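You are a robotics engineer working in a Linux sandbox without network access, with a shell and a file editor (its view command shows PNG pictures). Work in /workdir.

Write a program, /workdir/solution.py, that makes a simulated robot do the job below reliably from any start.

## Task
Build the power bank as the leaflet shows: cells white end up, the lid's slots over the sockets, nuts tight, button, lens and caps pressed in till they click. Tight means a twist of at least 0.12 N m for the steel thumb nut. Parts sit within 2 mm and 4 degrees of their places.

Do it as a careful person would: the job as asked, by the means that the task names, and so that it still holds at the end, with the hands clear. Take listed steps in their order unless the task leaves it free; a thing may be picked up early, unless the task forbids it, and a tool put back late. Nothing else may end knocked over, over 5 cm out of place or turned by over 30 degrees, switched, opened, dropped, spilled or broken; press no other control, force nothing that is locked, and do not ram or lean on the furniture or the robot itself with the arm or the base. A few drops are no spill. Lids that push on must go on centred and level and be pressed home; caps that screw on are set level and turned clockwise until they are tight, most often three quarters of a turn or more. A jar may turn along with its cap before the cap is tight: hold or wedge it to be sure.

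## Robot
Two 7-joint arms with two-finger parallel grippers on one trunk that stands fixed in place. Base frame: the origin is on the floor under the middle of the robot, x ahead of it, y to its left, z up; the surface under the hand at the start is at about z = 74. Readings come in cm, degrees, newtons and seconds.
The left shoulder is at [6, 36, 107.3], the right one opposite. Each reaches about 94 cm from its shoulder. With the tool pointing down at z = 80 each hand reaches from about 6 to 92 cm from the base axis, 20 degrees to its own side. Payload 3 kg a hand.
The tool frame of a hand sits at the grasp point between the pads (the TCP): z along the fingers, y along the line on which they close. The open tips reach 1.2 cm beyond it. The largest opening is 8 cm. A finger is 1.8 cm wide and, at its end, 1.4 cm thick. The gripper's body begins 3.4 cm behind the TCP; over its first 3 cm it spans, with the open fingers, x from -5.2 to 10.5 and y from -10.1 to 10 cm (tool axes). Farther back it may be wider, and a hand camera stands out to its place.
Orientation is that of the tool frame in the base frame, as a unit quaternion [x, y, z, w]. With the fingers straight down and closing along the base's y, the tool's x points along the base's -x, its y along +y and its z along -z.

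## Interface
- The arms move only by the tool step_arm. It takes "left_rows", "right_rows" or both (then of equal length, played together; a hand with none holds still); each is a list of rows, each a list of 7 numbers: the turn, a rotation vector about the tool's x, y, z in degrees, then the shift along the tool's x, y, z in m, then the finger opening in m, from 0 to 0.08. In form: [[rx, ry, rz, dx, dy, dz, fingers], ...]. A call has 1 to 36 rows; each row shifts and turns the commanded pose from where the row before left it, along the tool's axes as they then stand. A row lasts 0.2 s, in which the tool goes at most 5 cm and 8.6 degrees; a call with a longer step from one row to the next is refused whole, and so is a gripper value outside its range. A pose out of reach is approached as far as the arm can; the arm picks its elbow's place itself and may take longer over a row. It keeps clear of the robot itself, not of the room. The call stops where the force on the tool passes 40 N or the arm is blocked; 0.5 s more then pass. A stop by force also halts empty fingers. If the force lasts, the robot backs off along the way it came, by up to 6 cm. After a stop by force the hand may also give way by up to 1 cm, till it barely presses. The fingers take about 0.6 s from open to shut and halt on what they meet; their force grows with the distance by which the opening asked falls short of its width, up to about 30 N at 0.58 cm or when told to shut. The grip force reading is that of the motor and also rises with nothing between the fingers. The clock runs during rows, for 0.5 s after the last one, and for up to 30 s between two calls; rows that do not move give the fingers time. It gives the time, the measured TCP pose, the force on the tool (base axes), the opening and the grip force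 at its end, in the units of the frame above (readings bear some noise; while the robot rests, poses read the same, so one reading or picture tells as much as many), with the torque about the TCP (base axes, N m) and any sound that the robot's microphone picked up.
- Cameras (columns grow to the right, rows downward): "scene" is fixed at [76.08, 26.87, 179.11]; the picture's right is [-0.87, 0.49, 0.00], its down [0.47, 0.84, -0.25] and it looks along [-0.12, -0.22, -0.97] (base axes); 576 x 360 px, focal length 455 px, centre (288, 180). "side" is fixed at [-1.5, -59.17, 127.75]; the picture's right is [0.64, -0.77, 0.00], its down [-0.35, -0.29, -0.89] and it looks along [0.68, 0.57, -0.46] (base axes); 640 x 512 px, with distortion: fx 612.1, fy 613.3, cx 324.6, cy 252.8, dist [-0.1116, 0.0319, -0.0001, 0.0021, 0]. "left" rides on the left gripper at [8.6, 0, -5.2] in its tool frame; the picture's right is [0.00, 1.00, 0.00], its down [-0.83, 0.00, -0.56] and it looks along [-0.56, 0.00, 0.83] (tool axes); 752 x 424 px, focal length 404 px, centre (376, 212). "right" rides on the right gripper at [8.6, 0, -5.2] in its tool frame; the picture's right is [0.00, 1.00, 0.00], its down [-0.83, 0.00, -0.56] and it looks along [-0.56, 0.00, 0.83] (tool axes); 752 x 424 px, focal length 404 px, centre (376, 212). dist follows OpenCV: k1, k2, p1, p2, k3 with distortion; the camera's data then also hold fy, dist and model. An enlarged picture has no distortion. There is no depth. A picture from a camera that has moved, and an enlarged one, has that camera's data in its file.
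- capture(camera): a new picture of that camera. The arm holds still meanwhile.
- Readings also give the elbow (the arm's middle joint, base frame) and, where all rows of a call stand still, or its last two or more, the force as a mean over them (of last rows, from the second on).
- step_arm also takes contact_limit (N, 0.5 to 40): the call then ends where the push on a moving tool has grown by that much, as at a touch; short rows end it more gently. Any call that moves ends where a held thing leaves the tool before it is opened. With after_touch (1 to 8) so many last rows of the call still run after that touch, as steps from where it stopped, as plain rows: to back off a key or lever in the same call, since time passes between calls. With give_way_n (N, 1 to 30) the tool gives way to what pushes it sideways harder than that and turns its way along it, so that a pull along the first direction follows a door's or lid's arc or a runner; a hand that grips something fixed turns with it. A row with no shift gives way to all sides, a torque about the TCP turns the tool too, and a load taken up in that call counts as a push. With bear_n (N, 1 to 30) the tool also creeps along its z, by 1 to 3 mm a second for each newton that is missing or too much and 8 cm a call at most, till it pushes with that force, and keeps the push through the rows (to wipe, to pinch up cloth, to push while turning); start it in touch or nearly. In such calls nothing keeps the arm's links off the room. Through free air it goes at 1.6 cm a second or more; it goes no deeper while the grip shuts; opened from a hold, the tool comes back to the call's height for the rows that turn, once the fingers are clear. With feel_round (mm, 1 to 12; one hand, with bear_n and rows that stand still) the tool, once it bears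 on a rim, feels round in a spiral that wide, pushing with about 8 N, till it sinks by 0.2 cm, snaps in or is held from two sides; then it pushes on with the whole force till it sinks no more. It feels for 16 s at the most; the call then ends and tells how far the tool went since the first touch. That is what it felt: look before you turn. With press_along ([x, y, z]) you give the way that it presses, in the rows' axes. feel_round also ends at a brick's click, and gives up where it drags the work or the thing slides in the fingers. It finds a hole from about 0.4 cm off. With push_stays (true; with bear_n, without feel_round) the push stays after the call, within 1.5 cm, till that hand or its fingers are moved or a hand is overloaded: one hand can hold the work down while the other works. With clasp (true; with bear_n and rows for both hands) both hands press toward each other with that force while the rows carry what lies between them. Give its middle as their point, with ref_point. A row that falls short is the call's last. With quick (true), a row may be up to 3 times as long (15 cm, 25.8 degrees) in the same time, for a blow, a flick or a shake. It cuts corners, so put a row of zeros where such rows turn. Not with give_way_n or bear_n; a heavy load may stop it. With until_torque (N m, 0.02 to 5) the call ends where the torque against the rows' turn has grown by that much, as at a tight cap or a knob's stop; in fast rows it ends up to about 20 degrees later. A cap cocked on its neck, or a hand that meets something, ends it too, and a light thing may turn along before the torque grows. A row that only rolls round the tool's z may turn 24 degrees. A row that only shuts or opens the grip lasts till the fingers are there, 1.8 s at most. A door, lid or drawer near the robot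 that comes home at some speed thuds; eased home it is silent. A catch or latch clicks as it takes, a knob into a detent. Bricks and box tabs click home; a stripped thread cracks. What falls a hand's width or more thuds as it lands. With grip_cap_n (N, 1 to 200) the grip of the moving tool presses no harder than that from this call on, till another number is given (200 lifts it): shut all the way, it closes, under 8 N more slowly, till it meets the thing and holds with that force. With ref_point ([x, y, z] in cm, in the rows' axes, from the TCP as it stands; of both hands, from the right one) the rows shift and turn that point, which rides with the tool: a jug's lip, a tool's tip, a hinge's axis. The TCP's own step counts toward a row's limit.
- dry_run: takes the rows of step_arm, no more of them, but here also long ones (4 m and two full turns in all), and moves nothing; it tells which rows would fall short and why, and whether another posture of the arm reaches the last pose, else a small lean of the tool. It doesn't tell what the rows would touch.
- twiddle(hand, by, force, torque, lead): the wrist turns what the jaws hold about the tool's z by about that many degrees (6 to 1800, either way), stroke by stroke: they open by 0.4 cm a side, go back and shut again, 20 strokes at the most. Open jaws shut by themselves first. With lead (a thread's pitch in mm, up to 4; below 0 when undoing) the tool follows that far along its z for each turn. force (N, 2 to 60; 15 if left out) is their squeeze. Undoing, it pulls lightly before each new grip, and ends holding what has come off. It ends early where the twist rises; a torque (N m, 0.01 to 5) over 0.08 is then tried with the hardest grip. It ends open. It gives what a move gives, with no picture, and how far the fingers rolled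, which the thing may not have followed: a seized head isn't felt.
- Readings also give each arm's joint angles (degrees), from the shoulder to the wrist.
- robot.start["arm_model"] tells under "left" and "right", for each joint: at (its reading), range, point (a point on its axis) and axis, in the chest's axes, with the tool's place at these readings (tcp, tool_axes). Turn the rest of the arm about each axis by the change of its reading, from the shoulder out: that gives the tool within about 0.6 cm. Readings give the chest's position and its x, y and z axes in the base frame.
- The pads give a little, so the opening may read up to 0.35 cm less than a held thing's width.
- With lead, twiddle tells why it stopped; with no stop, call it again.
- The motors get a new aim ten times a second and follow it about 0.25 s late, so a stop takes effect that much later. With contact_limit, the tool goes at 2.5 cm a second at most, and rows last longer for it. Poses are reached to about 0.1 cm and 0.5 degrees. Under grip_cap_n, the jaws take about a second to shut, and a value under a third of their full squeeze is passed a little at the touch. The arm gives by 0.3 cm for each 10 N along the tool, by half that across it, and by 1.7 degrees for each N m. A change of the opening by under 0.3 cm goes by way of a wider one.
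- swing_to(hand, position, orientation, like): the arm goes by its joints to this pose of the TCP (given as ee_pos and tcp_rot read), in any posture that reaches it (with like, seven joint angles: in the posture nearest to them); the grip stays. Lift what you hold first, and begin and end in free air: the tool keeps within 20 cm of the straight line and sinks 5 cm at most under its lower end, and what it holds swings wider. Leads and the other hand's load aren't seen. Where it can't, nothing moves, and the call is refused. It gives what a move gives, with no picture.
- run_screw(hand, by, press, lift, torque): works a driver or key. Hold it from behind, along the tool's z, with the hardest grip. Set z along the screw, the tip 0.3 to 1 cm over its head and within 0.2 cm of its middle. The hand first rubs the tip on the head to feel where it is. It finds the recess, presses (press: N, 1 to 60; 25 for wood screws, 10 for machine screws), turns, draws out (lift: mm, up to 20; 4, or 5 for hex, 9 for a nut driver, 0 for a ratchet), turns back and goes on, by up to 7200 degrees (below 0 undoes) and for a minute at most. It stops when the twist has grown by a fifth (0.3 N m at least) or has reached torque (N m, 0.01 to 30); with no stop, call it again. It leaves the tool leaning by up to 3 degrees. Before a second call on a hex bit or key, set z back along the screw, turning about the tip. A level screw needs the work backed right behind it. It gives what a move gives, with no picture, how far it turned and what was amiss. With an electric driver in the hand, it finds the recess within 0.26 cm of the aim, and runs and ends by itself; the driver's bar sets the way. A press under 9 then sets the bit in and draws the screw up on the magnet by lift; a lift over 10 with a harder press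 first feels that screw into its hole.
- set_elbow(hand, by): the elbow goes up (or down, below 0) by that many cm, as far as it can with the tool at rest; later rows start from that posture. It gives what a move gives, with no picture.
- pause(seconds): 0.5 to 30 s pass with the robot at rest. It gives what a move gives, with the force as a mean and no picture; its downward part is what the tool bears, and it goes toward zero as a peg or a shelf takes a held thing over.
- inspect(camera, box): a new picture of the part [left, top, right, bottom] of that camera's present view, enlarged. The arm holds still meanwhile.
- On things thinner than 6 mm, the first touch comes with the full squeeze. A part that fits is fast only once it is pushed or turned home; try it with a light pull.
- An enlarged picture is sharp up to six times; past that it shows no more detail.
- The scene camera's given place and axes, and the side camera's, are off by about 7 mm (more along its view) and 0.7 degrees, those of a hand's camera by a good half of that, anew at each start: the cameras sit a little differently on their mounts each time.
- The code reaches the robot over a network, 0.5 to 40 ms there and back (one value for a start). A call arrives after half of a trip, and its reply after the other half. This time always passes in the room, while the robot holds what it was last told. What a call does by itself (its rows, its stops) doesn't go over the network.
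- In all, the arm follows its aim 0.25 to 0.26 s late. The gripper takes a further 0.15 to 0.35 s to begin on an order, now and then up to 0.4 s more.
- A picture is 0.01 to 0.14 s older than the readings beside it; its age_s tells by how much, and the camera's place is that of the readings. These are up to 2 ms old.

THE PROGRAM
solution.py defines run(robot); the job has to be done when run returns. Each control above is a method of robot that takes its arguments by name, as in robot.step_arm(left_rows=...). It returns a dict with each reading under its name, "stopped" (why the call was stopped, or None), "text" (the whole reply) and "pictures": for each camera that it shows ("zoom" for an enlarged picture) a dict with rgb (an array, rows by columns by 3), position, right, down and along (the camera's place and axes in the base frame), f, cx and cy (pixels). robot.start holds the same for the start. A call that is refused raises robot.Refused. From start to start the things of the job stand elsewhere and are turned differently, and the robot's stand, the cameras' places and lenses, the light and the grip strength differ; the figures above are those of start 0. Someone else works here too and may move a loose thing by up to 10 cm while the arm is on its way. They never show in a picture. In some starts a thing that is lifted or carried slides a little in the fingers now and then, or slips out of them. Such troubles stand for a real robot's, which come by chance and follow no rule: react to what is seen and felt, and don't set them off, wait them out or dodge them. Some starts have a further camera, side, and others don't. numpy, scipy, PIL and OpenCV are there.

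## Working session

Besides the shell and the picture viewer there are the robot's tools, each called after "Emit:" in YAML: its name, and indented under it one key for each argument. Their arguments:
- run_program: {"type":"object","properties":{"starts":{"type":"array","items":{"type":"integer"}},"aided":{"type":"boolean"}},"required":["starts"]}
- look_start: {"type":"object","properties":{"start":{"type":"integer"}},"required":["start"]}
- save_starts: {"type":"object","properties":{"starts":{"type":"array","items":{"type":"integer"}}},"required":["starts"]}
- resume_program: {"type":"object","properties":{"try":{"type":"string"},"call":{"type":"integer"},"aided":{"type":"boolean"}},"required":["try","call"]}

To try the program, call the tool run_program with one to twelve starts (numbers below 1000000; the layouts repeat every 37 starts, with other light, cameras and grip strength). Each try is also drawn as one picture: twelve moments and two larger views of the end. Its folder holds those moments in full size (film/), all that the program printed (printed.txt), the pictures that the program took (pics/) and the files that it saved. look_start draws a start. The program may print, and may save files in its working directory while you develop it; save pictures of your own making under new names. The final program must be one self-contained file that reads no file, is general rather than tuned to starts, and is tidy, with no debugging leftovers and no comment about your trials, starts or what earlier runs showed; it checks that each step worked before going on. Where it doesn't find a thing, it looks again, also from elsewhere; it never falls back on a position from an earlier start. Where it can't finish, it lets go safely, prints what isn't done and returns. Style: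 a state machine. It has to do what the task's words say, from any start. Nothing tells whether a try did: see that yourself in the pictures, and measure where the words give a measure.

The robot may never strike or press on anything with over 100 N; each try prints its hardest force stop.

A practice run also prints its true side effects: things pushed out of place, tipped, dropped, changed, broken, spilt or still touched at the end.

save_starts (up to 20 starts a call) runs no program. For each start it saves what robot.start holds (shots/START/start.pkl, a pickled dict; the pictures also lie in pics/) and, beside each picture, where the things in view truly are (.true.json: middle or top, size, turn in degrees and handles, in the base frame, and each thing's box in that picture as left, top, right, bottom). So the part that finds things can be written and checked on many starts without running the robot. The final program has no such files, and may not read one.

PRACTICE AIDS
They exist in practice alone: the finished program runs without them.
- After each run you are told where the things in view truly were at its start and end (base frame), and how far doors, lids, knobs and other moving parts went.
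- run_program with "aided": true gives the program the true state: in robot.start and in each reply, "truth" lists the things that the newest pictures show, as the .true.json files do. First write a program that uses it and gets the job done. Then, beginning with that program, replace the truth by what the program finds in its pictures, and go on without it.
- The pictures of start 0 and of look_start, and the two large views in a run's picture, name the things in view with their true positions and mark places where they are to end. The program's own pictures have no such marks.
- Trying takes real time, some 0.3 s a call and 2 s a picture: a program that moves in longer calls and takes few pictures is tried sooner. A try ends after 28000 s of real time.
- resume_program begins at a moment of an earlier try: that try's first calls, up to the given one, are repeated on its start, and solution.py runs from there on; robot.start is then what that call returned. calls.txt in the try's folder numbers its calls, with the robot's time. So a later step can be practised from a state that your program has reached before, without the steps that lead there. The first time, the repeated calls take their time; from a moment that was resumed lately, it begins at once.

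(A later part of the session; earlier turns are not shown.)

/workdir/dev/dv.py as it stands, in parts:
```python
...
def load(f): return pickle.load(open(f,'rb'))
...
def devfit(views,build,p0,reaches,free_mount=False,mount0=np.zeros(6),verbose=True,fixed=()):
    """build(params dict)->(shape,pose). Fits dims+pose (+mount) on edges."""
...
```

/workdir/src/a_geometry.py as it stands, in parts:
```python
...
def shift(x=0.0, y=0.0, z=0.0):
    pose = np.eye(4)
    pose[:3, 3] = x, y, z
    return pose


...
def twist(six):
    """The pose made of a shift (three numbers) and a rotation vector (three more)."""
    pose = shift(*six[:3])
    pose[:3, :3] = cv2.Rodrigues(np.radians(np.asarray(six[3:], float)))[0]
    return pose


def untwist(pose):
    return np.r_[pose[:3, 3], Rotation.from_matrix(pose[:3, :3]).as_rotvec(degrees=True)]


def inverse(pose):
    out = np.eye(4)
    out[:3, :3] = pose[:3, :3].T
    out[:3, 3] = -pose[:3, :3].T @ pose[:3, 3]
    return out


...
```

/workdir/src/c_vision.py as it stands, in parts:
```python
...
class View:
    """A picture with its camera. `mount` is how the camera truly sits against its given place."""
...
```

View /workdir/v/a.png

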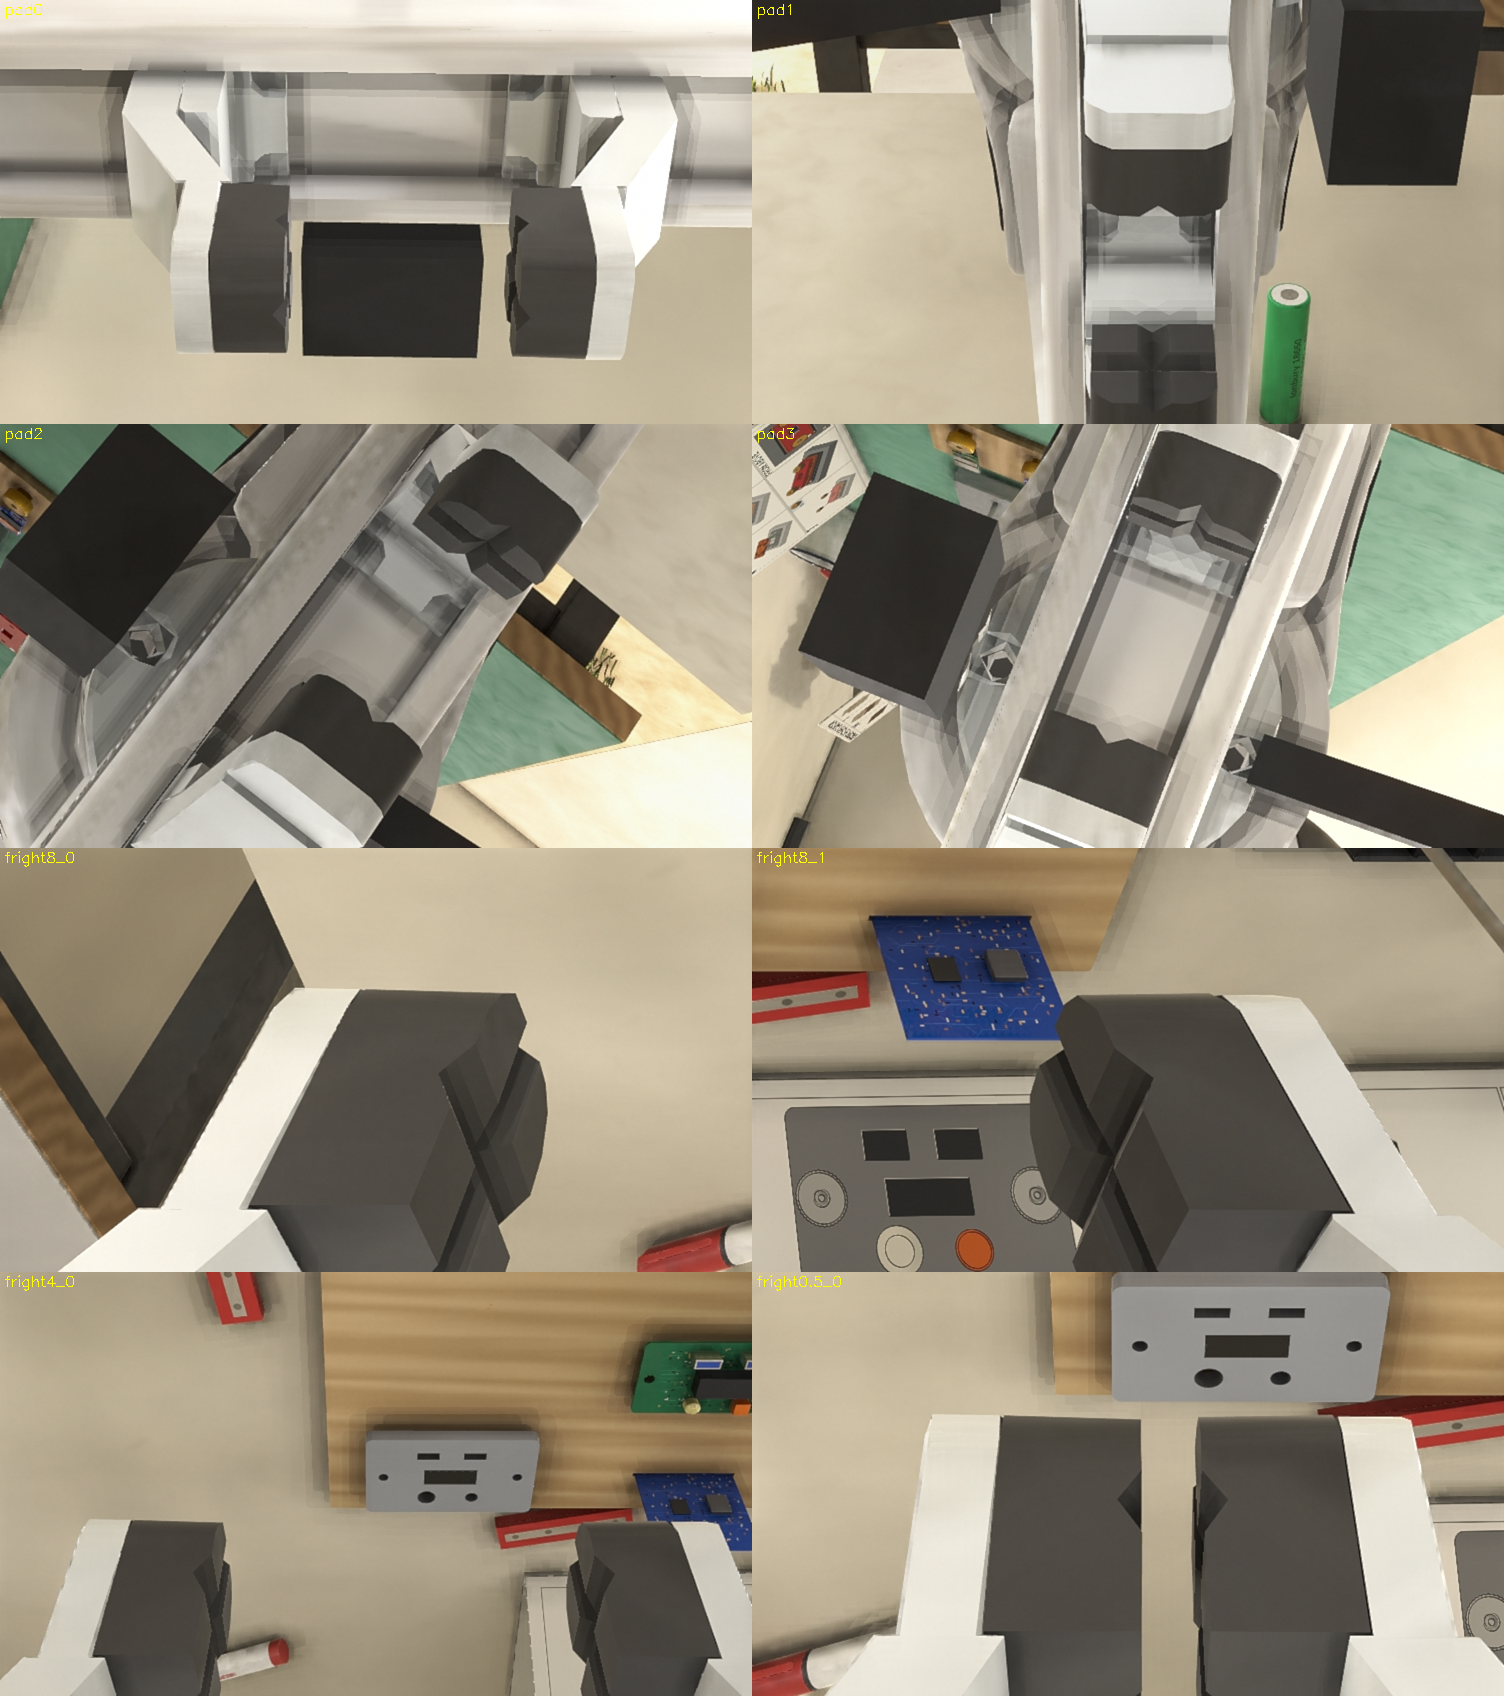

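```bash
cd /workdir/dev; cat > t5.py <<'E'
from dv import *
Q='/workdir/runs/010_start0/'
exec(open('t4.py').read().split("m=np.load('m0.npy')")[1].split("p=dict")[0])
p0={'x': 68.972, 'y': 5.054, 'yaw': -90.033, 'ph': 0.6, 'PL': 12.374, 'PW': 8.776, 'el': 2.182, 'ew': 2.36, 'eh': 0.3, 'bx': 7.405, 'bh': 0.6, 'br': 0.457, 'sh': 10.1, 'st': 10.35, 'sr': 0.249, 'sr2': 0.101, 'ry': 1.645, 'f': 0.962, 'wh': 2.68, 'RL': 8.45, 'RW': 2.176, 'fz': 1.15, 'stl': 8.2, 'stw': 0.721, 'cx': 5.321, 'ch': 1.08, 'cl': 0.921, 'cw': 3.976, 'dy': 3.531, 'dl': 5.974}
M={}
for h in('right','left'):
    vs=[View(load(Q+f'c{h}{k}.pkl')) for k in range(14)]
    p,m=devfit(vs,fx,p0,[.8,.6,.5,.4,.3,.2,.2,.15,.1],True,fixed=[k for k in p0 if k not in('x','y','yaw')],verbose=False)
    p,m=devfit(vs,fx,p,[0.12,0.1,0.08,0.06,0.04,0.04],True,m)
    M[h]=m
    for k,v in enumerate(vs):
        r=load(Q+f'c{h}{k}_r.pkl'); T=shift(*r[h+'_ee_pos']); T[:3,:3]=Rotation.from_quat(r[h+'_tcp_rot']).as_matrix()
        d=v.eye-(v.given@twist(m))[:3,3]
        if k<14: print(k,'off',d,' cam in tool',untwist(inverse(T)@v.given) if k<4 else '')
pickle.dump(M,open('M0.pkl','wb'))
E
python3 t5.py
```

```text
median px [0.23, 0.18, 0.25, 0.23, 0.38, 0.25, 0.33, 0.28, 0.28, 0.3, 0.32, 0.23, 0.22, 0.21] off 0.024
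{'x': 68.979, 'y': 5.049, 'yaw': -90.012, 'ph': 0.575, 'PL': 12.378, 'PW': 8.777, 'el': 2.18, 'ew': 2.355, 'eh': 0.301, 'bx': 7.407, 'bh': 0.589, 'br': 0.461, 'sh': 10.106, 'st': 10.332, 'sr': 0.246, 'sr2': 0.102, 'ry': 1.646, 'f': 0.831, 'wh': 2.659, 'RL': 8.447, 'RW': 2.178, 'fz': 1.143, 'stl': 8.199, 'stw': 0.719, 'cx': 5.322, 'ch': 1.049, 'cl': 0.924, 'cw': 3.969, 'dy': 3.53, 'dl': 5.971}
mount [-0.328 -0.04   0.157  0.165  0.146 -0.249]
0 off [-0.006  0.011 -0.011]  cam in tool [  8.7     0.06   -5.24  -26.838 -26.861  87.074]
1 off [ 0.003 -0.018  0.003]  cam in tool [  8.703   0.089  -5.216 -26.86  -26.813  87.092]
2 off [-0.002 -0.    -0.011]  cam in tool [  8.682   0.058  -5.241 -26.915 -26.913  87.108]
3 off [-0.007  0.013 -0.002]  cam in tool [  8.71    0.03   -5.22  -26.89  -26.898  87.046]
4 off [ 0.016 -0.006 -0.019]  cam in tool 
5 off [ 0.002 -0.    -0.002]  cam in tool 
6 off [-0.013 -0.003  0.007]  cam in tool 
7 off [0.005 0.    0.009]  cam in tool 
8 off [ 0.016 -0.012  0.006]  cam in tool 
9 off [-0.003  0.004  0.017]  cam in tool 
10 off [-0.017 -0.002  0.021]  cam in tool 
11 off [ 0.004  0.004 -0.   ]  cam in tool 
12 off [ 0.001  0.015 -0.012]  cam in tool 
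13 off [ 0.    -0.006 -0.006]  cam in tool 
median px [0.21, 0.23, 0.19, 0.22, 0.33, 0.24, 0.29, 0.29, 0.28, 0.25, 0.26, 0.24, 0.24, 0.23] off 0.027
{'x': 69.026, 'y': 4.946, 'yaw': -90.025, 'ph': 0.589, 'PL': 12.378, 'PW': 8.779, 'el': 2.184, 'ew': 2.355, 'eh': 0.31, 'bx': 7.405, 'bh': 0.608, 'br': 0.459, 'sh': 10.124, 'st': 10.354, 'sr': 0.248, 'sr2': 0.103, 'ry': 1.647, 'f': 0.893, 'wh': 2.672, 'RL': 8.453, 'RW': 2.18, 'fz': 1.16, 'stl': 8.207, 'stw': 0.712, 'cx': 5.325, 'ch': 1.069, 'cl': 0.923, 'cw': 3.969, 'dy': 3.532, 'dl': 5.973}
mount [-0.202 -0.173 -0.238 -0.023 -0.218  0.042]
0 off [ 0.009 -0.009  0.004]  cam in tool [  8.64   -0.04   -5.26  -26.829 -26.856  87.067]
1 off [0.004 0.014 0.005]  cam in tool [  8.622  -0.042  -5.268 -26.756 -26.829  87.077]
2 off [-0.012 -0.014 -0.01 ]  cam in tool [  8.622  -0.021  -5.278 -26.892 -26.852  87.109]
3 off [ 0.006 -0.016  0.01 ]  cam in tool [  8.662  -0.041  -5.238 -26.904 -26.851  87.095]
4 off [ 0.012  0.007 -0.02 ]  cam in tool 
5 off [-0.003 -0.004  0.008]  cam in tool 
6 off [-0.018  0.011 -0.005]  cam in tool 
7 off [ 0.016 -0.007 -0.   ]  cam in tool 
8 off [0.018 0.01  0.005]  cam in tool 
9 off [0.006 0.002 0.012]  cam in tool 
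10 off [-0.024 -0.01   0.012]  cam in tool 
11 off [-0.016  0.004 -0.011]  cam in tool 
12 off [ 0.006  0.003 -0.01 ]  cam in tool 
13 off [-0.005  0.009  0.001]  cam in tool 
```

```bash
cd /workdir; ls; ls src dev runs; cat src/*.py
```

```text
dev
pics
runs
shots
solution.py
src
start0
v
dev:
M0.pkl
dv.py
e1.py
e2.py
e3.py
e4.py
e5.py
e6.py
grid.py
lib0.py
m0.npy
m0b.npy
mont.py
t1.py
t2.py
t3.py
t4.py
t5.py

runs:
003_start5
004_start0
005_start0
006_start0
007_start0
008_start37
008_start38
008_start39
008_start40
009_start0
010_start0

src:
a_geometry.py
b_shapes.py
c_vision.py
import math
from dataclasses import dataclass, field

import cv2
import numpy as np
from scipy.optimize import least_squares
from scipy.spatial.transform import Rotation

# ----------------------------------------------------------------------------------------------
# Geometry. Lengths are in cm, angles in degrees, poses are 4 x 4 matrices.
# ----------------------------------------------------------------------------------------------

EX, EY, EZ = np.eye(3)


def unit(v):
    return np.asarray(v, float) / max(np.linalg.norm(v), 1e-12)


def shift(x=0.0, y=0.0, z=0.0):
    pose = np.eye(4)
    pose[:3, 3] = x, y, z
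    return pose


def turn(axis, degrees):
    pose = np.eye(4)
    pose[:3, :3] = cv2.Rodrigues(unit(axis) * math.radians(degrees))[0]
    return pose


def twist(six):
    """The pose made of a shift (three numbers) and a rotation vector (three more)."""
    pose = shift(*six[:3])
    pose[:3, :3] = cv2.Rodrigues(np.radians(np.asarray(six[3:], float)))[0]
    return pose


def untwist(pose):
    return np.r_[pose[:3, 3], Rotation.from_matrix(pose[:3, :3]).as_rotvec(degrees=True)]


def inverse(pose):
    out = np.eye(4)
    out[:3, :3] = pose[:3, :3].T
    out[:3, 3] = -pose[:3, :3].T @ pose[:3, 3]
    return out


def apply(pose, points):
    return np.asarray(points, float) @ pose[:3, :3].T + pose[:3, 3]


def frame(origin, z, x):
    """The pose at origin whose z axis is z and whose x axis is as near to x as can be."""
    z = unit(z)
    x = unit(np.asarray(x, float) - z * np.dot(x, z))
    pose = shift(*origin)
    pose[:3, :3] = np.array([x, np.cross(z, x), z]).T
    return pose


def placed(pose, origin):
    out = pose.copy()
    out[:3, 3] = origin
    return out


def flat(x, y, z, yaw):
    return shift(x, y, z) @ turn(EZ, yaw)


def yaw_of(pose):
    return math.degrees(math.atan2(pose[1, 0], pose[0, 0]))


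def angle_between(a, b):
    return math.degrees(math.acos(np.clip(unit(a) @ unit(b), -1, 1)))


def wrap(degrees, period=360.0):
    return (degrees + period / 2) % period - period / 2


def distance(a, b):
    return float(np.linalg.norm(np.asarray(a, float) - np.asarray(b, float)))


# ----------------------------------------------------------------------------------------------
# Shapes: the edges that show in a picture, and convex solids that hide what lies behind them
# ----------------------------------------------------------------------------------------------

class Shape:
    def __init__(self, spacing=0.25):
        self.spacing = spacing
        self.points = np.zeros((0, 3))
        self.tangents = np.zeros((0, 3))
        self.solids = []        # (normals, offsets): inside is normals @ p <= offsets
        self.barrels = []       # (x, y, z0, z1, r0, r1): their outline depends on the view
        self.skin = np.zeros((0, 3))

    def line(self, a, b):
        a, b = np.array(a, float), np.array(b, float)
        n = max(2, round(distance(a, b) / self.spacing))
        self.points = np.vstack([self.points, a + np.outer((np.arange(n) + 0.5) / n, b - a)])
        self.tangents = np.vstack([self.tangents, np.tile(unit(b - a), (n, 1))])
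        return self

    def circle(self, x, y, z, r):
        n = max(14, round(2 * math.pi * r / self.spacing))
        a = 2 * math.pi * (np.arange(n) + 0.5) / n
        self.points = np.vstack([self.points, np.c_[x + r * np.cos(a), y + r * np.sin(a), np.full(n, z)]])
        self.tangents = np.vstack([self.tangents, np.c_[-np.sin(a), np.cos(a), np.zeros(n)]])
        return self

    def rectangle(self, x, y, z, length, width, corner=0.0):
        a, b = length / 2, width / 2
        for s in (-1, 1):
            self.line((x - a + corner, y + s * b, z), (x + a - corner, y + s * b, z))
            self.line((x + s * a, y - b + corner, z), (x + s * a, y + b - corner, z))
        return self

    def block(self, x, y, z0, z1, length, width):
        """A box that hides things but has no edges to look for."""
        low, high = np.array([x - length / 2, y - width / 2, z0]), np.array([x + length / 2, y + width / 2, z1])
        self.solids.append((np.vstack([np.eye(3), -np.eye(3)]), np.r_[high, -low]))
        axes = [np.linspace(a, b, 2 + int((b - a) / 0.5)) for a, b in zip(low, high)]
        grid = np.stack(np.meshgrid(*axes), -1).reshape(-1, 3)
        self.skin = np.vstack([self.skin, grid[((grid == low) | (grid == high)).any(1)]])
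        return self

    def box(self, x, y, z0, z1, length, width, corner=0.0, foot=True):
        self.rectangle(x, y, z1, length, width, corner)
        if foot:
            self.rectangle(x, y, z0, length, width, corner)
        if not corner and z1 - z0 > 0.25:
            for a in (-length / 2, length / 2):
                for b in (-width / 2, width / 2):
                    self.line((x + a, y + b, z0), (x + a, y + b, z1))
        return self.block(x, y, z0, z1, length, width)

    def barrel(self, x, y, z0, z1, r0, r1=None, rims=(True, True)):
        r1 = r0 if r1 is None else r1
        for z, r, shows in zip((z0, z1), (r0, r1), rims):
            if shows:
                self.circle(x, y, z, r)
        self.barrels.append((x, y, z0, z1, r0, r1))
        a = np.arange(20) * math.pi / 10
        slope = (r0 - r1) / (z1 - z0)
        sides = np.c_[np.cos(a), np.sin(a), np.full(20, slope)] / math.hypot(1, slope)
        offsets = sides @ [x, y, z0] + 0.987 * r0 / math.hypot(1, slope)
        self.solids.append((np.vstack([sides, EZ, -EZ]), np.r_[offsets, z1, -z0]))
        for t in np.linspace(0, 1, 2 + int((z1 - z0) / 0.5)):
            r = r0 + t * (r1 - r0)
            ring = np.c_[x + r * np.cos(a[::2]), y + r * np.sin(a[::2]), np.full(10, z0 + t * (z1 - z0))]
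            self.skin = np.vstack([self.skin, ring])
        return self

    def edges(self, eye):
        """Points and tangents of all edges and outlines, for an eye at this place in the shape's frame."""
        points, tangents = [self.points], [self.tangents]
        for x, y, z0, z1, r0, r1 in self.barrels:
            away = math.hypot(eye[0] - x, eye[1] - y)
            reach = r0 + (r1 - r0) * (eye[2] - z0) / (z1 - z0)
            if away <= abs(reach) * 1.05:
                continue
            n = max(2, round((z1 - z0) / self.spacing))
            for s in (-1, 1):
                a = math.atan2(eye[1] - y, eye[0] - x) + s * math.acos(reach / away)
                low = np.array([x + r0 * math.cos(a), y + r0 * math.sin(a), z0])
                high = np.array([x + r1 * math.cos(a), y + r1 * math.sin(a), z1])
                points.append(low + np.outer((np.arange(n) + 0.5) / n, high - low))
                tangents.append(np.tile(unit(high - low), (n, 1)))
        return np.vstack(points), np.vstack(tangents)

    def hides(self, points, eye, grow=-0.012):
        """Which of the points lie behind or inside this shape, seen from the eye."""
        hidden = np.zeros(len(points), bool)
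        for normals, offsets in self.solids:
            room = offsets + grow - points @ normals.T
            rate = (eye - points) @ normals.T
            at = room / np.where(np.abs(rate) < 1e-9, 1e-9, rate)
            enter = np.where(rate <= -1e-9, at, 0.0).max(1)
            leave = np.where(rate > -1e-9, at, 1.0).min(1)
            hidden |= np.maximum(enter, 0.0) < np.minimum(leave, 1.0)
        return hidden


# ----------------------------------------------------------------------------------------------
# Pictures, and the fitting of shapes to their edges
# ----------------------------------------------------------------------------------------------

class View:
    """A picture with its camera. `mount` is how the camera truly sits against its given place."""

    def __init__(self, picture, mount=np.eye(4), screens=()):
        self.rgb = np.ascontiguousarray(picture["rgb"])
        self.f = float(picture["f"])
        self.centre = np.array([picture["cx"], picture["cy"]], float) - 0.5
        self.given = frame(picture["position"], picture["along"], picture["right"])
        self.screens = list(screens)    # (shape, pose) of what stands in the way, such as fingers
        self.size = np.array(self.rgb.shape[1::-1])
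        self._lab = None
        self.mount(mount)

    def mount(self, mount):
        self.pose = self.given @ mount
        self.eye = self.pose[:3, 3]

    @property
    def lab(self):
        if self._lab is None:
            self._lab = cv2.cvtColor(cv2.GaussianBlur(self.rgb.astype(np.float32) / 255, (0, 0), 0.7),
                                     cv2.COLOR_RGB2Lab)
        return self._lab

    def project(self, points):
        local = (np.asarray(points, float) - self.eye) @ self.pose[:3, :3]
        return self.centre + self.f * local[..., :2] / np.maximum(local[..., 2:], 1e-3)

    def rays(self, pixels):
        xy = (np.asarray(pixels, float) - self.centre) / self.f
        return np.concatenate([xy, np.ones(xy.shape[:-1] + (1,))], -1) @ self.pose[:3, :3].T

    def on_level(self, pixels, z):
        rays = self.rays(pixels)
        return self.eye + rays * (z - self.eye[2]) / np.minimum(rays[..., 2:], -1e-3)

    def scale(self, point):
        """Pixels to the cm at that point."""
        return self.f / max((point - self.eye) @ self.pose[:3, 2], 1.0)

    def shows(self, points, margin=3, screens=()):
        points = np.atleast_2d(points)
        pixels = self.project(points)
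        shown = ((pixels > margin) & (pixels < self.size - 1 - margin)).all(1)
        for shape, pose in [*self.screens, *screens]:
            if shown.any():
                back = inverse(pose)
                shown[shown] = ~shape.hides(apply(back, points[shown]), apply(back, self.eye), 0.04)
        return shown

    def visible_edges(self, shape, pose, screens=()):
        """The shape's edge points that this view should show, and the edges' normals in the picture."""
        eye = apply(inverse(pose), self.eye)
        points, tangents = shape.edges(eye)
        keep = ~shape.hides(points, eye)
        keep[keep] = self.shows(apply(pose, points[keep]), screens=screens)
        points, tangents = points[keep], tangents[keep]
        along = self.project(apply(pose, points + 0.01 * tangents)) - self.project(apply(pose, points))
        along /= np.maximum(np.linalg.norm(along, axis=1, keepdims=True), 1e-9)
        return points, np.c_[along[:, 1], -along[:, 0]]

    def sample(self, pixels, image=None):
        pixels = np.asarray(pixels, np.float32)
        return cv2.remap(self.lab if image is None else image, pixels[..., 0], pixels[..., 1],
                         cv2.INTER_LINEAR, borderMode=cv2.BORDER_REPLICATE)

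    def edge_strength(self, pixels, normals, reach):
        """The change of colour across each edge point, at every whole offset up to reach."""
        offsets = np.arange(-reach - 1, reach + 2)
        grid = pixels[:, None] + offsets[None, :, None] * normals[:, None]
        along = np.c_[-normals[:, 1], normals[:, 0]][:, None]
        profile = sum(self.sample(grid + k * along) for k in (-1.5, 0, 1.5)) / 3
        change = (profile[:, 2:] - profile[:, :-2]) * [1.0, 1.5, 1.5]
        return np.linalg.norm(change, axis=2)

    def find_edges(self, pixels, normals, reach):
        """For each edge point: the offset of the nearest good edge along its normal, and its strength."""
        strength = self.edge_strength(pixels, normals, reach + 1)
        middle = strength[:, 1:-1]
        peaks = (middle >= strength[:, :-2]) & (middle >= strength[:, 2:])
        offsets = np.arange(-reach, reach + 1)
        worth = np.sqrt(middle) * peaks * np.exp(-0.5 * (offsets / (0.8 * reach)) ** 2)
        best, rows = worth.argmax(1), np.arange(len(pixels))
        before, top, after = (strength[rows, best + k] for k in range(3))
        fraction = 0.5 * (before - after) / np.minimum(before - 2 * top + after, -1e-6)
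        return offsets[best] + np.clip(fraction, -0.5, 0.5), top * peaks[rows, best]


FAINT_EDGE = 1.5    # a change of colour (Lab) below this is grain


def match_edges(view, shape, pose, reach_cm, screens=()):
    """Pairs the shape's visible edge points with edges of the picture."""
    points, normals = view.visible_edges(shape, pose, screens)
    if not len(points):
        return points, normals, np.zeros(0), np.zeros(0)
    pixels = view.project(apply(pose, points))
    reach = int(np.clip(reach_cm * view.scale(pose[:3, 3]), 2, 60))
    offsets, strength = view.find_edges(pixels, normals, reach)
    weights = np.clip((strength - FAINT_EDGE) / (2 * FAINT_EDGE), 0, 1)
    return points, normals, (pixels * normals).sum(1) + offsets, weights
```

```bash
cd /workdir; cat dev/dv.py dev/lib0.py; cat dev/t4.py; cat dev/e4.py; cat dev/grid.py
```

```text
import glob,pickle,sys,os
_src=''.join(open(f).read() for f in sorted(glob.glob('/workdir/src/*.py')))
exec(compile(_src,'src','exec'))
np.set_printoptions(precision=3,suppress=True,linewidth=160)
def load(f): return pickle.load(open(f,'rb'))
def overlay(view,items,scale=1,gain=1.0):
    im=np.clip(255*(view.rgb[:,:,::-1]/255.)**(1/gain),0,255).astype(np.uint8)
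    im=cv2.resize(im,None,fx=scale,fy=scale,interpolation=cv2.INTER_CUBIC)
    for k,(shape,pose) in enumerate(items):
        others=[it for j,it in enumerate(items) if j!=k]
        pts,n=view.visible_edges(shape,pose,others)
        for p in view.project(apply(pose,pts)):
            q=((p+0.5)*scale-0.5)*16
            cv2.circle(im,(int(q[0]),int(q[1])),14,[(0,255,255),(255,0,255),(255,255,0)][k%3],-1,cv2.LINE_AA,4)
    return im
def grid(ims,cols,out,rot=False):
    if rot: ims=[i[::-1,::-1] for i in ims]
    h=max(i.shape[0] for i in ims); w=max(i.shape[1] for i in ims)
    ims=[np.pad(i,((0,h-i.shape[0]),(0,w-i.shape[1]),(0,0))) for i in ims]
    while len(ims)%cols: ims.append(np.zeros_like(ims[0]))
    cv2.imwrite(out,np.vstack([np.hstack(ims[i:i+cols]) for i in range(0,len(ims),cols)]))
def devfit(views,build,p0,reaches,free_mount=False,mount0=np.zeros(6),verbose=True,fixed=()):
    """build(params dict)->(shape,pose). Fits dims+pose (+mount) on edges."""
    names=[k for k in p0 if k not in fixed]; p=dict(p0); m=np.array(mount0,float); nv=len(views)
    off=np.zeros((nv,3))
    for reach in reaches:
        for v,o in zip(views,off): v.mount(twist(m)@shift(*o))
        shape,pose=build(p); data=[]
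        for v in views:
            eye=apply(inverse(pose),v.eye); P,T=shape.edges(eye)
            keep=~shape.hides(P,eye); keep[keep]=v.shows(apply(pose,P[keep]))
            pts,n,t,w=match_edges(v,shape,pose,reach)
            data.append((keep,n,t,w,len(P)))
        def res(x):
            q=dict(p); q.update(zip(names,x)); 
            s,po=build(q); out=[]; mm=x[len(names):len(names)+6]; oo=x[len(names)+6:].reshape(-1,3)
            for v,o,(keep,n,t,w,N) in zip(views,oo,data):
                v.mount(twist(mm)@shift(*o))
                P,_=s.edges(apply(inverse(po),v.eye))
                if len(P)!=N: return None
                out.append(((v.project(apply(po,P[keep]))*n).sum(1)-t))
            return np.concatenate(out)
        x=np.r_[[p[k] for k in names],m,off.ravel()]; r0=res(x); J=[]
        for i in range(len(x)):
            d=np.zeros(len(x)); d[i]=1e-4; r=res(x+d)
            if r is None: d=-d; r=res(x+d)
            J.append((r-r0)/d[i])
        J=np.array(J).T; W=np.concatenate([d[3] for d in data]); dx=np.zeros(len(x))
        sc=max(0.6,reach*views[0].scale(pose[:3,3])*0.2)
        pri=np.r_[np.full(len(names),1/0.15**2),np.full(6,1 if free_mount else 1e12),np.full(3*nv,1/0.01**2)]
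        for k,nm in enumerate(names):
            if nm in('yaw','x','y','z','tx','ty'): pri[k]=1
        pm=np.r_[np.zeros(len(names)+6),-off.ravel()]
        for it in range(10):
            e=r0+J@dx; w=W/(1+(e/sc)**2)**2/(sc*2)**2*4
            dx=np.linalg.solve(J.T@(J*w[:,None])+np.diag(pri),-J.T@(w*r0)+pri*pm)
        x=x+dx; p.update(zip(names,map(float,x))); m=x[len(names):len(names)+6]; off=x[len(names)+6:].reshape(-1,3)
    for v,o in zip(views,off): v.mount(twist(m)@shift(*o))
    if verbose:
        k=0; o=[]
        for d in data:
            n=d[0].sum(); ee=e[k:k+n][d[3]>0.5]; k+=n; o.append(round(float(np.median(np.abs(ee))),2) if len(ee) else None)
        print('median px',o,'off',np.abs(off).max().round(3)); print({k:round(v,3) for k,v in p.items()})
        if free_mount: print('mount',m)
    return p,m
import numpy as np, cv2, pickle, math
from scipy.spatial.transform import Rotation as Rot
DOWN=np.array([[-1.,0,0],[0,1,0],[0,0,-1]])
def Rz(d): return Rot.from_euler('z',d,degrees=True).as_matrix()
def Ry(d): return Rot.from_euler('y',d,degrees=True).as_matrix()
def Rx(d): return Rot.from_euler('x',d,degrees=True).as_matrix()
class Bot:
    def __init__(s,robot):
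        s.r=robot; s.last=robot.start; s.w={'left':8.,'right':8.}; s.n=0
    def pose(s,h):
        return np.array(s.last[h+'_ee_pos'],float),Rot.from_quat(s.last[h+'_tcp_rot']).as_matrix()
    def rows(s,p0,R0,p,R,w,step=4.,turn=8.):
        rv=Rot.from_matrix(R0.T@R).as_rotvec(degrees=True)
        n=max(1,math.ceil(np.linalg.norm(p-p0)/step),math.ceil(np.linalg.norm(rv)/turn))
        out=[];Rc=R0
        for i in range(n):
            d=Rc.T@(p-p0)/n/100
            out.append([*(rv/n),*d,w/100]); Rc=Rc@Rot.from_rotvec(rv/n,degrees=True).as_matrix()
        return [[float(a) for a in r] for r in out]
    def move(s,h,p,R=None,w=None,step=4.,**kw):
        p0,R0=s.pose(h)
        if R is None:R=R0
        if w is not None:s.w[h]=w
        rows=s.rows(p0,R0,np.array(p,float),R,s.w[h],step)
        for i in range(0,len(rows),36):
            s.last=s.r.step_arm(**{h+'_rows':rows[i:i+36]},**kw)
        p1,R1=s.pose(h)
        print('move',h,np.round(p,2),'err',np.round(p1-p,2),np.round(Rot.from_matrix(R.T@R1).as_rotvec(degrees=True),2),s.last['stopped'],list(s.last.get('pictures',{})))
        return s.last
    def save(s,name,pic):
        pickle.dump(pic,open(name+'.pkl','wb'))
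        cv2.imwrite(name+'.png',pic['rgb'][:,:,::-1])
    def shot(s,cam,name):
        r=s.r.capture(camera=cam); p=r['pictures'][cam]; s.save(name,p); return p
    def zoom(s,cam,box,name):
        r=s.r.inspect(camera=cam,box=[int(b) for b in box]); p=r['pictures']['zoom']; s.save(name,p); return p
    def camto(s,h,target,dist,az=0,elev=90,w=None):
        """put camera h so that it looks at target from dist, elev degrees above horizontal, heading az"""
        R=Rz(az)@Ry(elev-55.7)@DOWN
        along=R@np.array([-0.5634,0,0.8262])
        c=np.array(target,float)-along*dist
        return s.move(h,c-R@np.array([8.65,0,-5.22]),R,w)
from dv import *
R='/workdir/runs/007_start0/'; Q='/workdir/runs/009_start0/'; P='/workdir/runs/005_start0/'
def V(n,k): return [View(load(Q+f'{n}_{i}.pkl')) for i in range(k)]
vs=V('base',5)+[View(load(P+f'base_{a}z.pkl')) for a in 'abc']+[View(load(P+f'base_{a}.pkl')) for a in 'abc']+[View(load(P+f'sb_a.pkl'))]
m=np.load('m0.npy')
def fx(p):
    s=Shape(0.2713)
    s.box(0,0,0,p['ph'],p['PL'],p['PW'],foot=False)
    for a in(-1,1):
        s.box(a*(p['PL']/2+p['el']/2),0,0,p['eh'],p['el'],p['ew'],foot=False); s.barrel(a*p['bx'],0,p['eh'],p['bh'],p['br'],rims=(False,True))
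        s.barrel(a*3.8,0,1,p['sh'],p['sr'],rims=(False,False))
        s.barrel(a*3.8,0,p['sh'],p['st'],p['sr'],p['sr2'],rims=(False,True))
        s.rectangle(0,a*p['ry'],p['wh'],p['RL'],p['RW'])
        for k in(-1,1): s.block(0,a*p['ry']+k*(p['RW']/2-.05),1,p['wh'],p['RL'],.1); s.block(k*(p['RL']/2-.05),a*p['ry'],1,p['wh'],.1,p['RW'])
        for k in(-1,0,1): s.block(k*2.1,a*p['ry'],1,p['wh'],.1,p['RW'])
        s.rectangle(0,a*p['ry'],p['fz'],p['stl'],p['stw'])
        s.box(a*p['cx'],0,p['ph'],p['ch'],p['cl'],p['cw'],foot=False); s.box(0,a*p['dy'],p['ph'],p['ch'],p['dl'],p['cl'],foot=False)
    s.rectangle(0,0,p['f'],9.6,6,corner=0.4); s.block(0,0,0.5,p['f'],9.6,6)
    return s,flat(p['x'],p['y'],74,p['yaw'])
p=dict(x=69,y=5.05,yaw=-89.75,ph=.56,PL=12.4,PW=8.8,el=2.2,ew=2.4,eh=.28,bx=7.4,bh=.56,br=.45,sh=10.06,st=10.3,sr=.25,sr2=.1,ry=1.65,f=1.15,wh=2.64,RL=8.5,RW=2.2,fz=1.2,stl=7.9,stw=.8,cx=5.3,ch=.95,cl=.9,cw=4,dy=3.5,dl=6)
p,m=devfit(vs,fx,p,[.2,.2,.2,.15,.15,0.12,0.1,0.08,0.06,0.04,0.04],True,m)
ims=[overlay(v,[fx(p)],gain=1.8) for v in (vs[1],vs[6],vs[7])]
np.save('m0b.npy',m)
def go(vs,b,p,pose=('x','y','z','yaw','tx'),fixed=(),gain=1.3,n=1):
    p,_=devfit(vs,b,p,[0.5,0.3,0.3,0.2,.2],False,m,False,fixed=[k for k in p if k not in pose])
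    p,_=devfit(vs,b,p,[0.2,.15,.15,.12,0.1,0.08,0.06,0.04,0.04],False,m,fixed=fixed)
    ims.extend(overlay(v,[b(p)],gain=gain) for v in vs[:n]); return p
def sb(p):
    s=Shape(0.1913)
    s.box(0,0,-p['t'],0,p['L'],p['W'],corner=.35)
    for a in(-1,1): s.circle(a*3.8,0,0,p['hr']); s.box(a*1.3,-1.7,0,p['uh'],p['ul'],p['uw'])
    s.box(0,0,0,p['dh'],p['dl'],p['dw']); s.box(-1.3,1.7,0,p['oh'],p['ol'],p['ol'])
    return s,flat(p['x'],p['y'],p['z'],p['yaw'])
print('sb'); go(V('sb',3)+[View(load(P+'sb_az.pkl'))],sb,dict(x=67.5,y=-12,z=76.4,yaw=-90,t=.16,L=8.8,W=5,hr=.28,uh=.6,ul=1.35,uw=.6,dh=.7,dl=2.9,dw=1.3,oh=.5,ol=.75))
def up(p):
    s=Shape(0.1913)
    s.box(0,0,-4.9,0,p['L'],p['t'],foot=False)
    return s,flat(p['x'],p['y'],p['z'],p['yaw'])@turn(EX,p['tx'])
print('up'); go(V('up',3)+[View(load(P+'up_az.pkl'))],up,dict(x=76.35,y=-12,z=80.4,yaw=-90,tx=-3,t=.16,L=5.8))
def bar(p):
    s=Shape(0.1913)
    s.box(0,0,0,p['H'],p['L'],p['W']); s.rectangle(0,0,p['H'],p['l'],p['w'])
    for k in range(4): s.circle((k-1.5)*p['p'],0,p['H'],p['r'])
    return s,flat(p['x'],p['y'],74,p['yaw'])
print('bar'); go(V('bar',3)+[View(load(P+'bar_az.pkl'))],bar,dict(x=60.7,y=-37.9,yaw=8,H=.9,L=8.5,W=2.2,l=7.6,w=.7,p=2.1,r=.2))
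def cell(p):
    s=Shape(0.1913)
    s.barrel(0,0,p['z0'],p['H']-.1,p['R'],rims=(True,False)); s.circle(0,0,p['H'],p['r']); s.circle(0,0,p['H'],p['r2'])
    return s,flat(p['x'],p['y'],74,0)
print('cell'); go(V('cell',2)+vs[8:11],cell,dict(x=58.2,y=2.9,z0=0.05,H=6.5,R=.92,r=.75,r2=.38),n=2)
grid(ims,2,'/workdir/v/a.png',True)
def run(robot):
    b=Bot(robot)
    R=Ry(8)@DOWN
    rows={}
    for h,y in(('left',18),('right',-28)):
        p0,R0=b.pose(h)
        rows[h]=b.rows(p0,R0,np.array([36,y,124.])-R@np.array([8.65,0,-5.22]),R,0.5)
    n=max(map(len,rows.values()))+1
    for h in rows: rows[h]+=[[0,0,0,0,0,0,0.005]]*(n-len(rows[h]))
    b.last=robot.step_arm(left_rows=rows['left'],right_rows=rows['right'])
    pics=[]
    for h in('left','right'):
        for i in range(2):
            for j in range(2):
                r=robot.inspect(camera=h,box=[i*376,j*212,i*376+376,j*212+212])
                p=r['pictures']['zoom'];p['hand']=h;pics.append(p)
    pickle.dump({'pics':pics,'truth':r.get('truth')},open('survey.pkl','wb'))
import sys,cv2,numpy as np
out=sys.argv[1]; cols=int(sys.argv[2]); rot='-r' in sys.argv
fs=[f for f in sys.argv[3:] if not f.startswith('-')]
sc=[float(f[2:]) for f in sys.argv if f.startswith('-s')]
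ims=[cv2.imread(f) for f in fs]
if rot: ims=[i[::-1,::-1].copy() for i in ims]
if sc: ims=[cv2.resize(i,None,fx=sc[0],fy=sc[0],interpolation=cv2.INTER_AREA if sc[0]<1 else cv2.INTER_CUBIC) for i in ims]
for i,f in zip(ims,fs): cv2.putText(i,f.split('/')[-1][:-4],(4,14),0,0.5,(0,255,255),1)
h=max(i.shape[0] for i in ims); w=max(i.shape[1] for i in ims)
ims=[np.pad(i,((0,h-i.shape[0]),(0,w-i.shape[1]),(0,0))) for i in ims]
while len(ims)%cols: ims.append(np.zeros_like(ims[0]))
cv2.imwrite(out,np.vstack([np.hstack(ims[i:i+cols]) for i in range(0,len(ims),cols)]))
```

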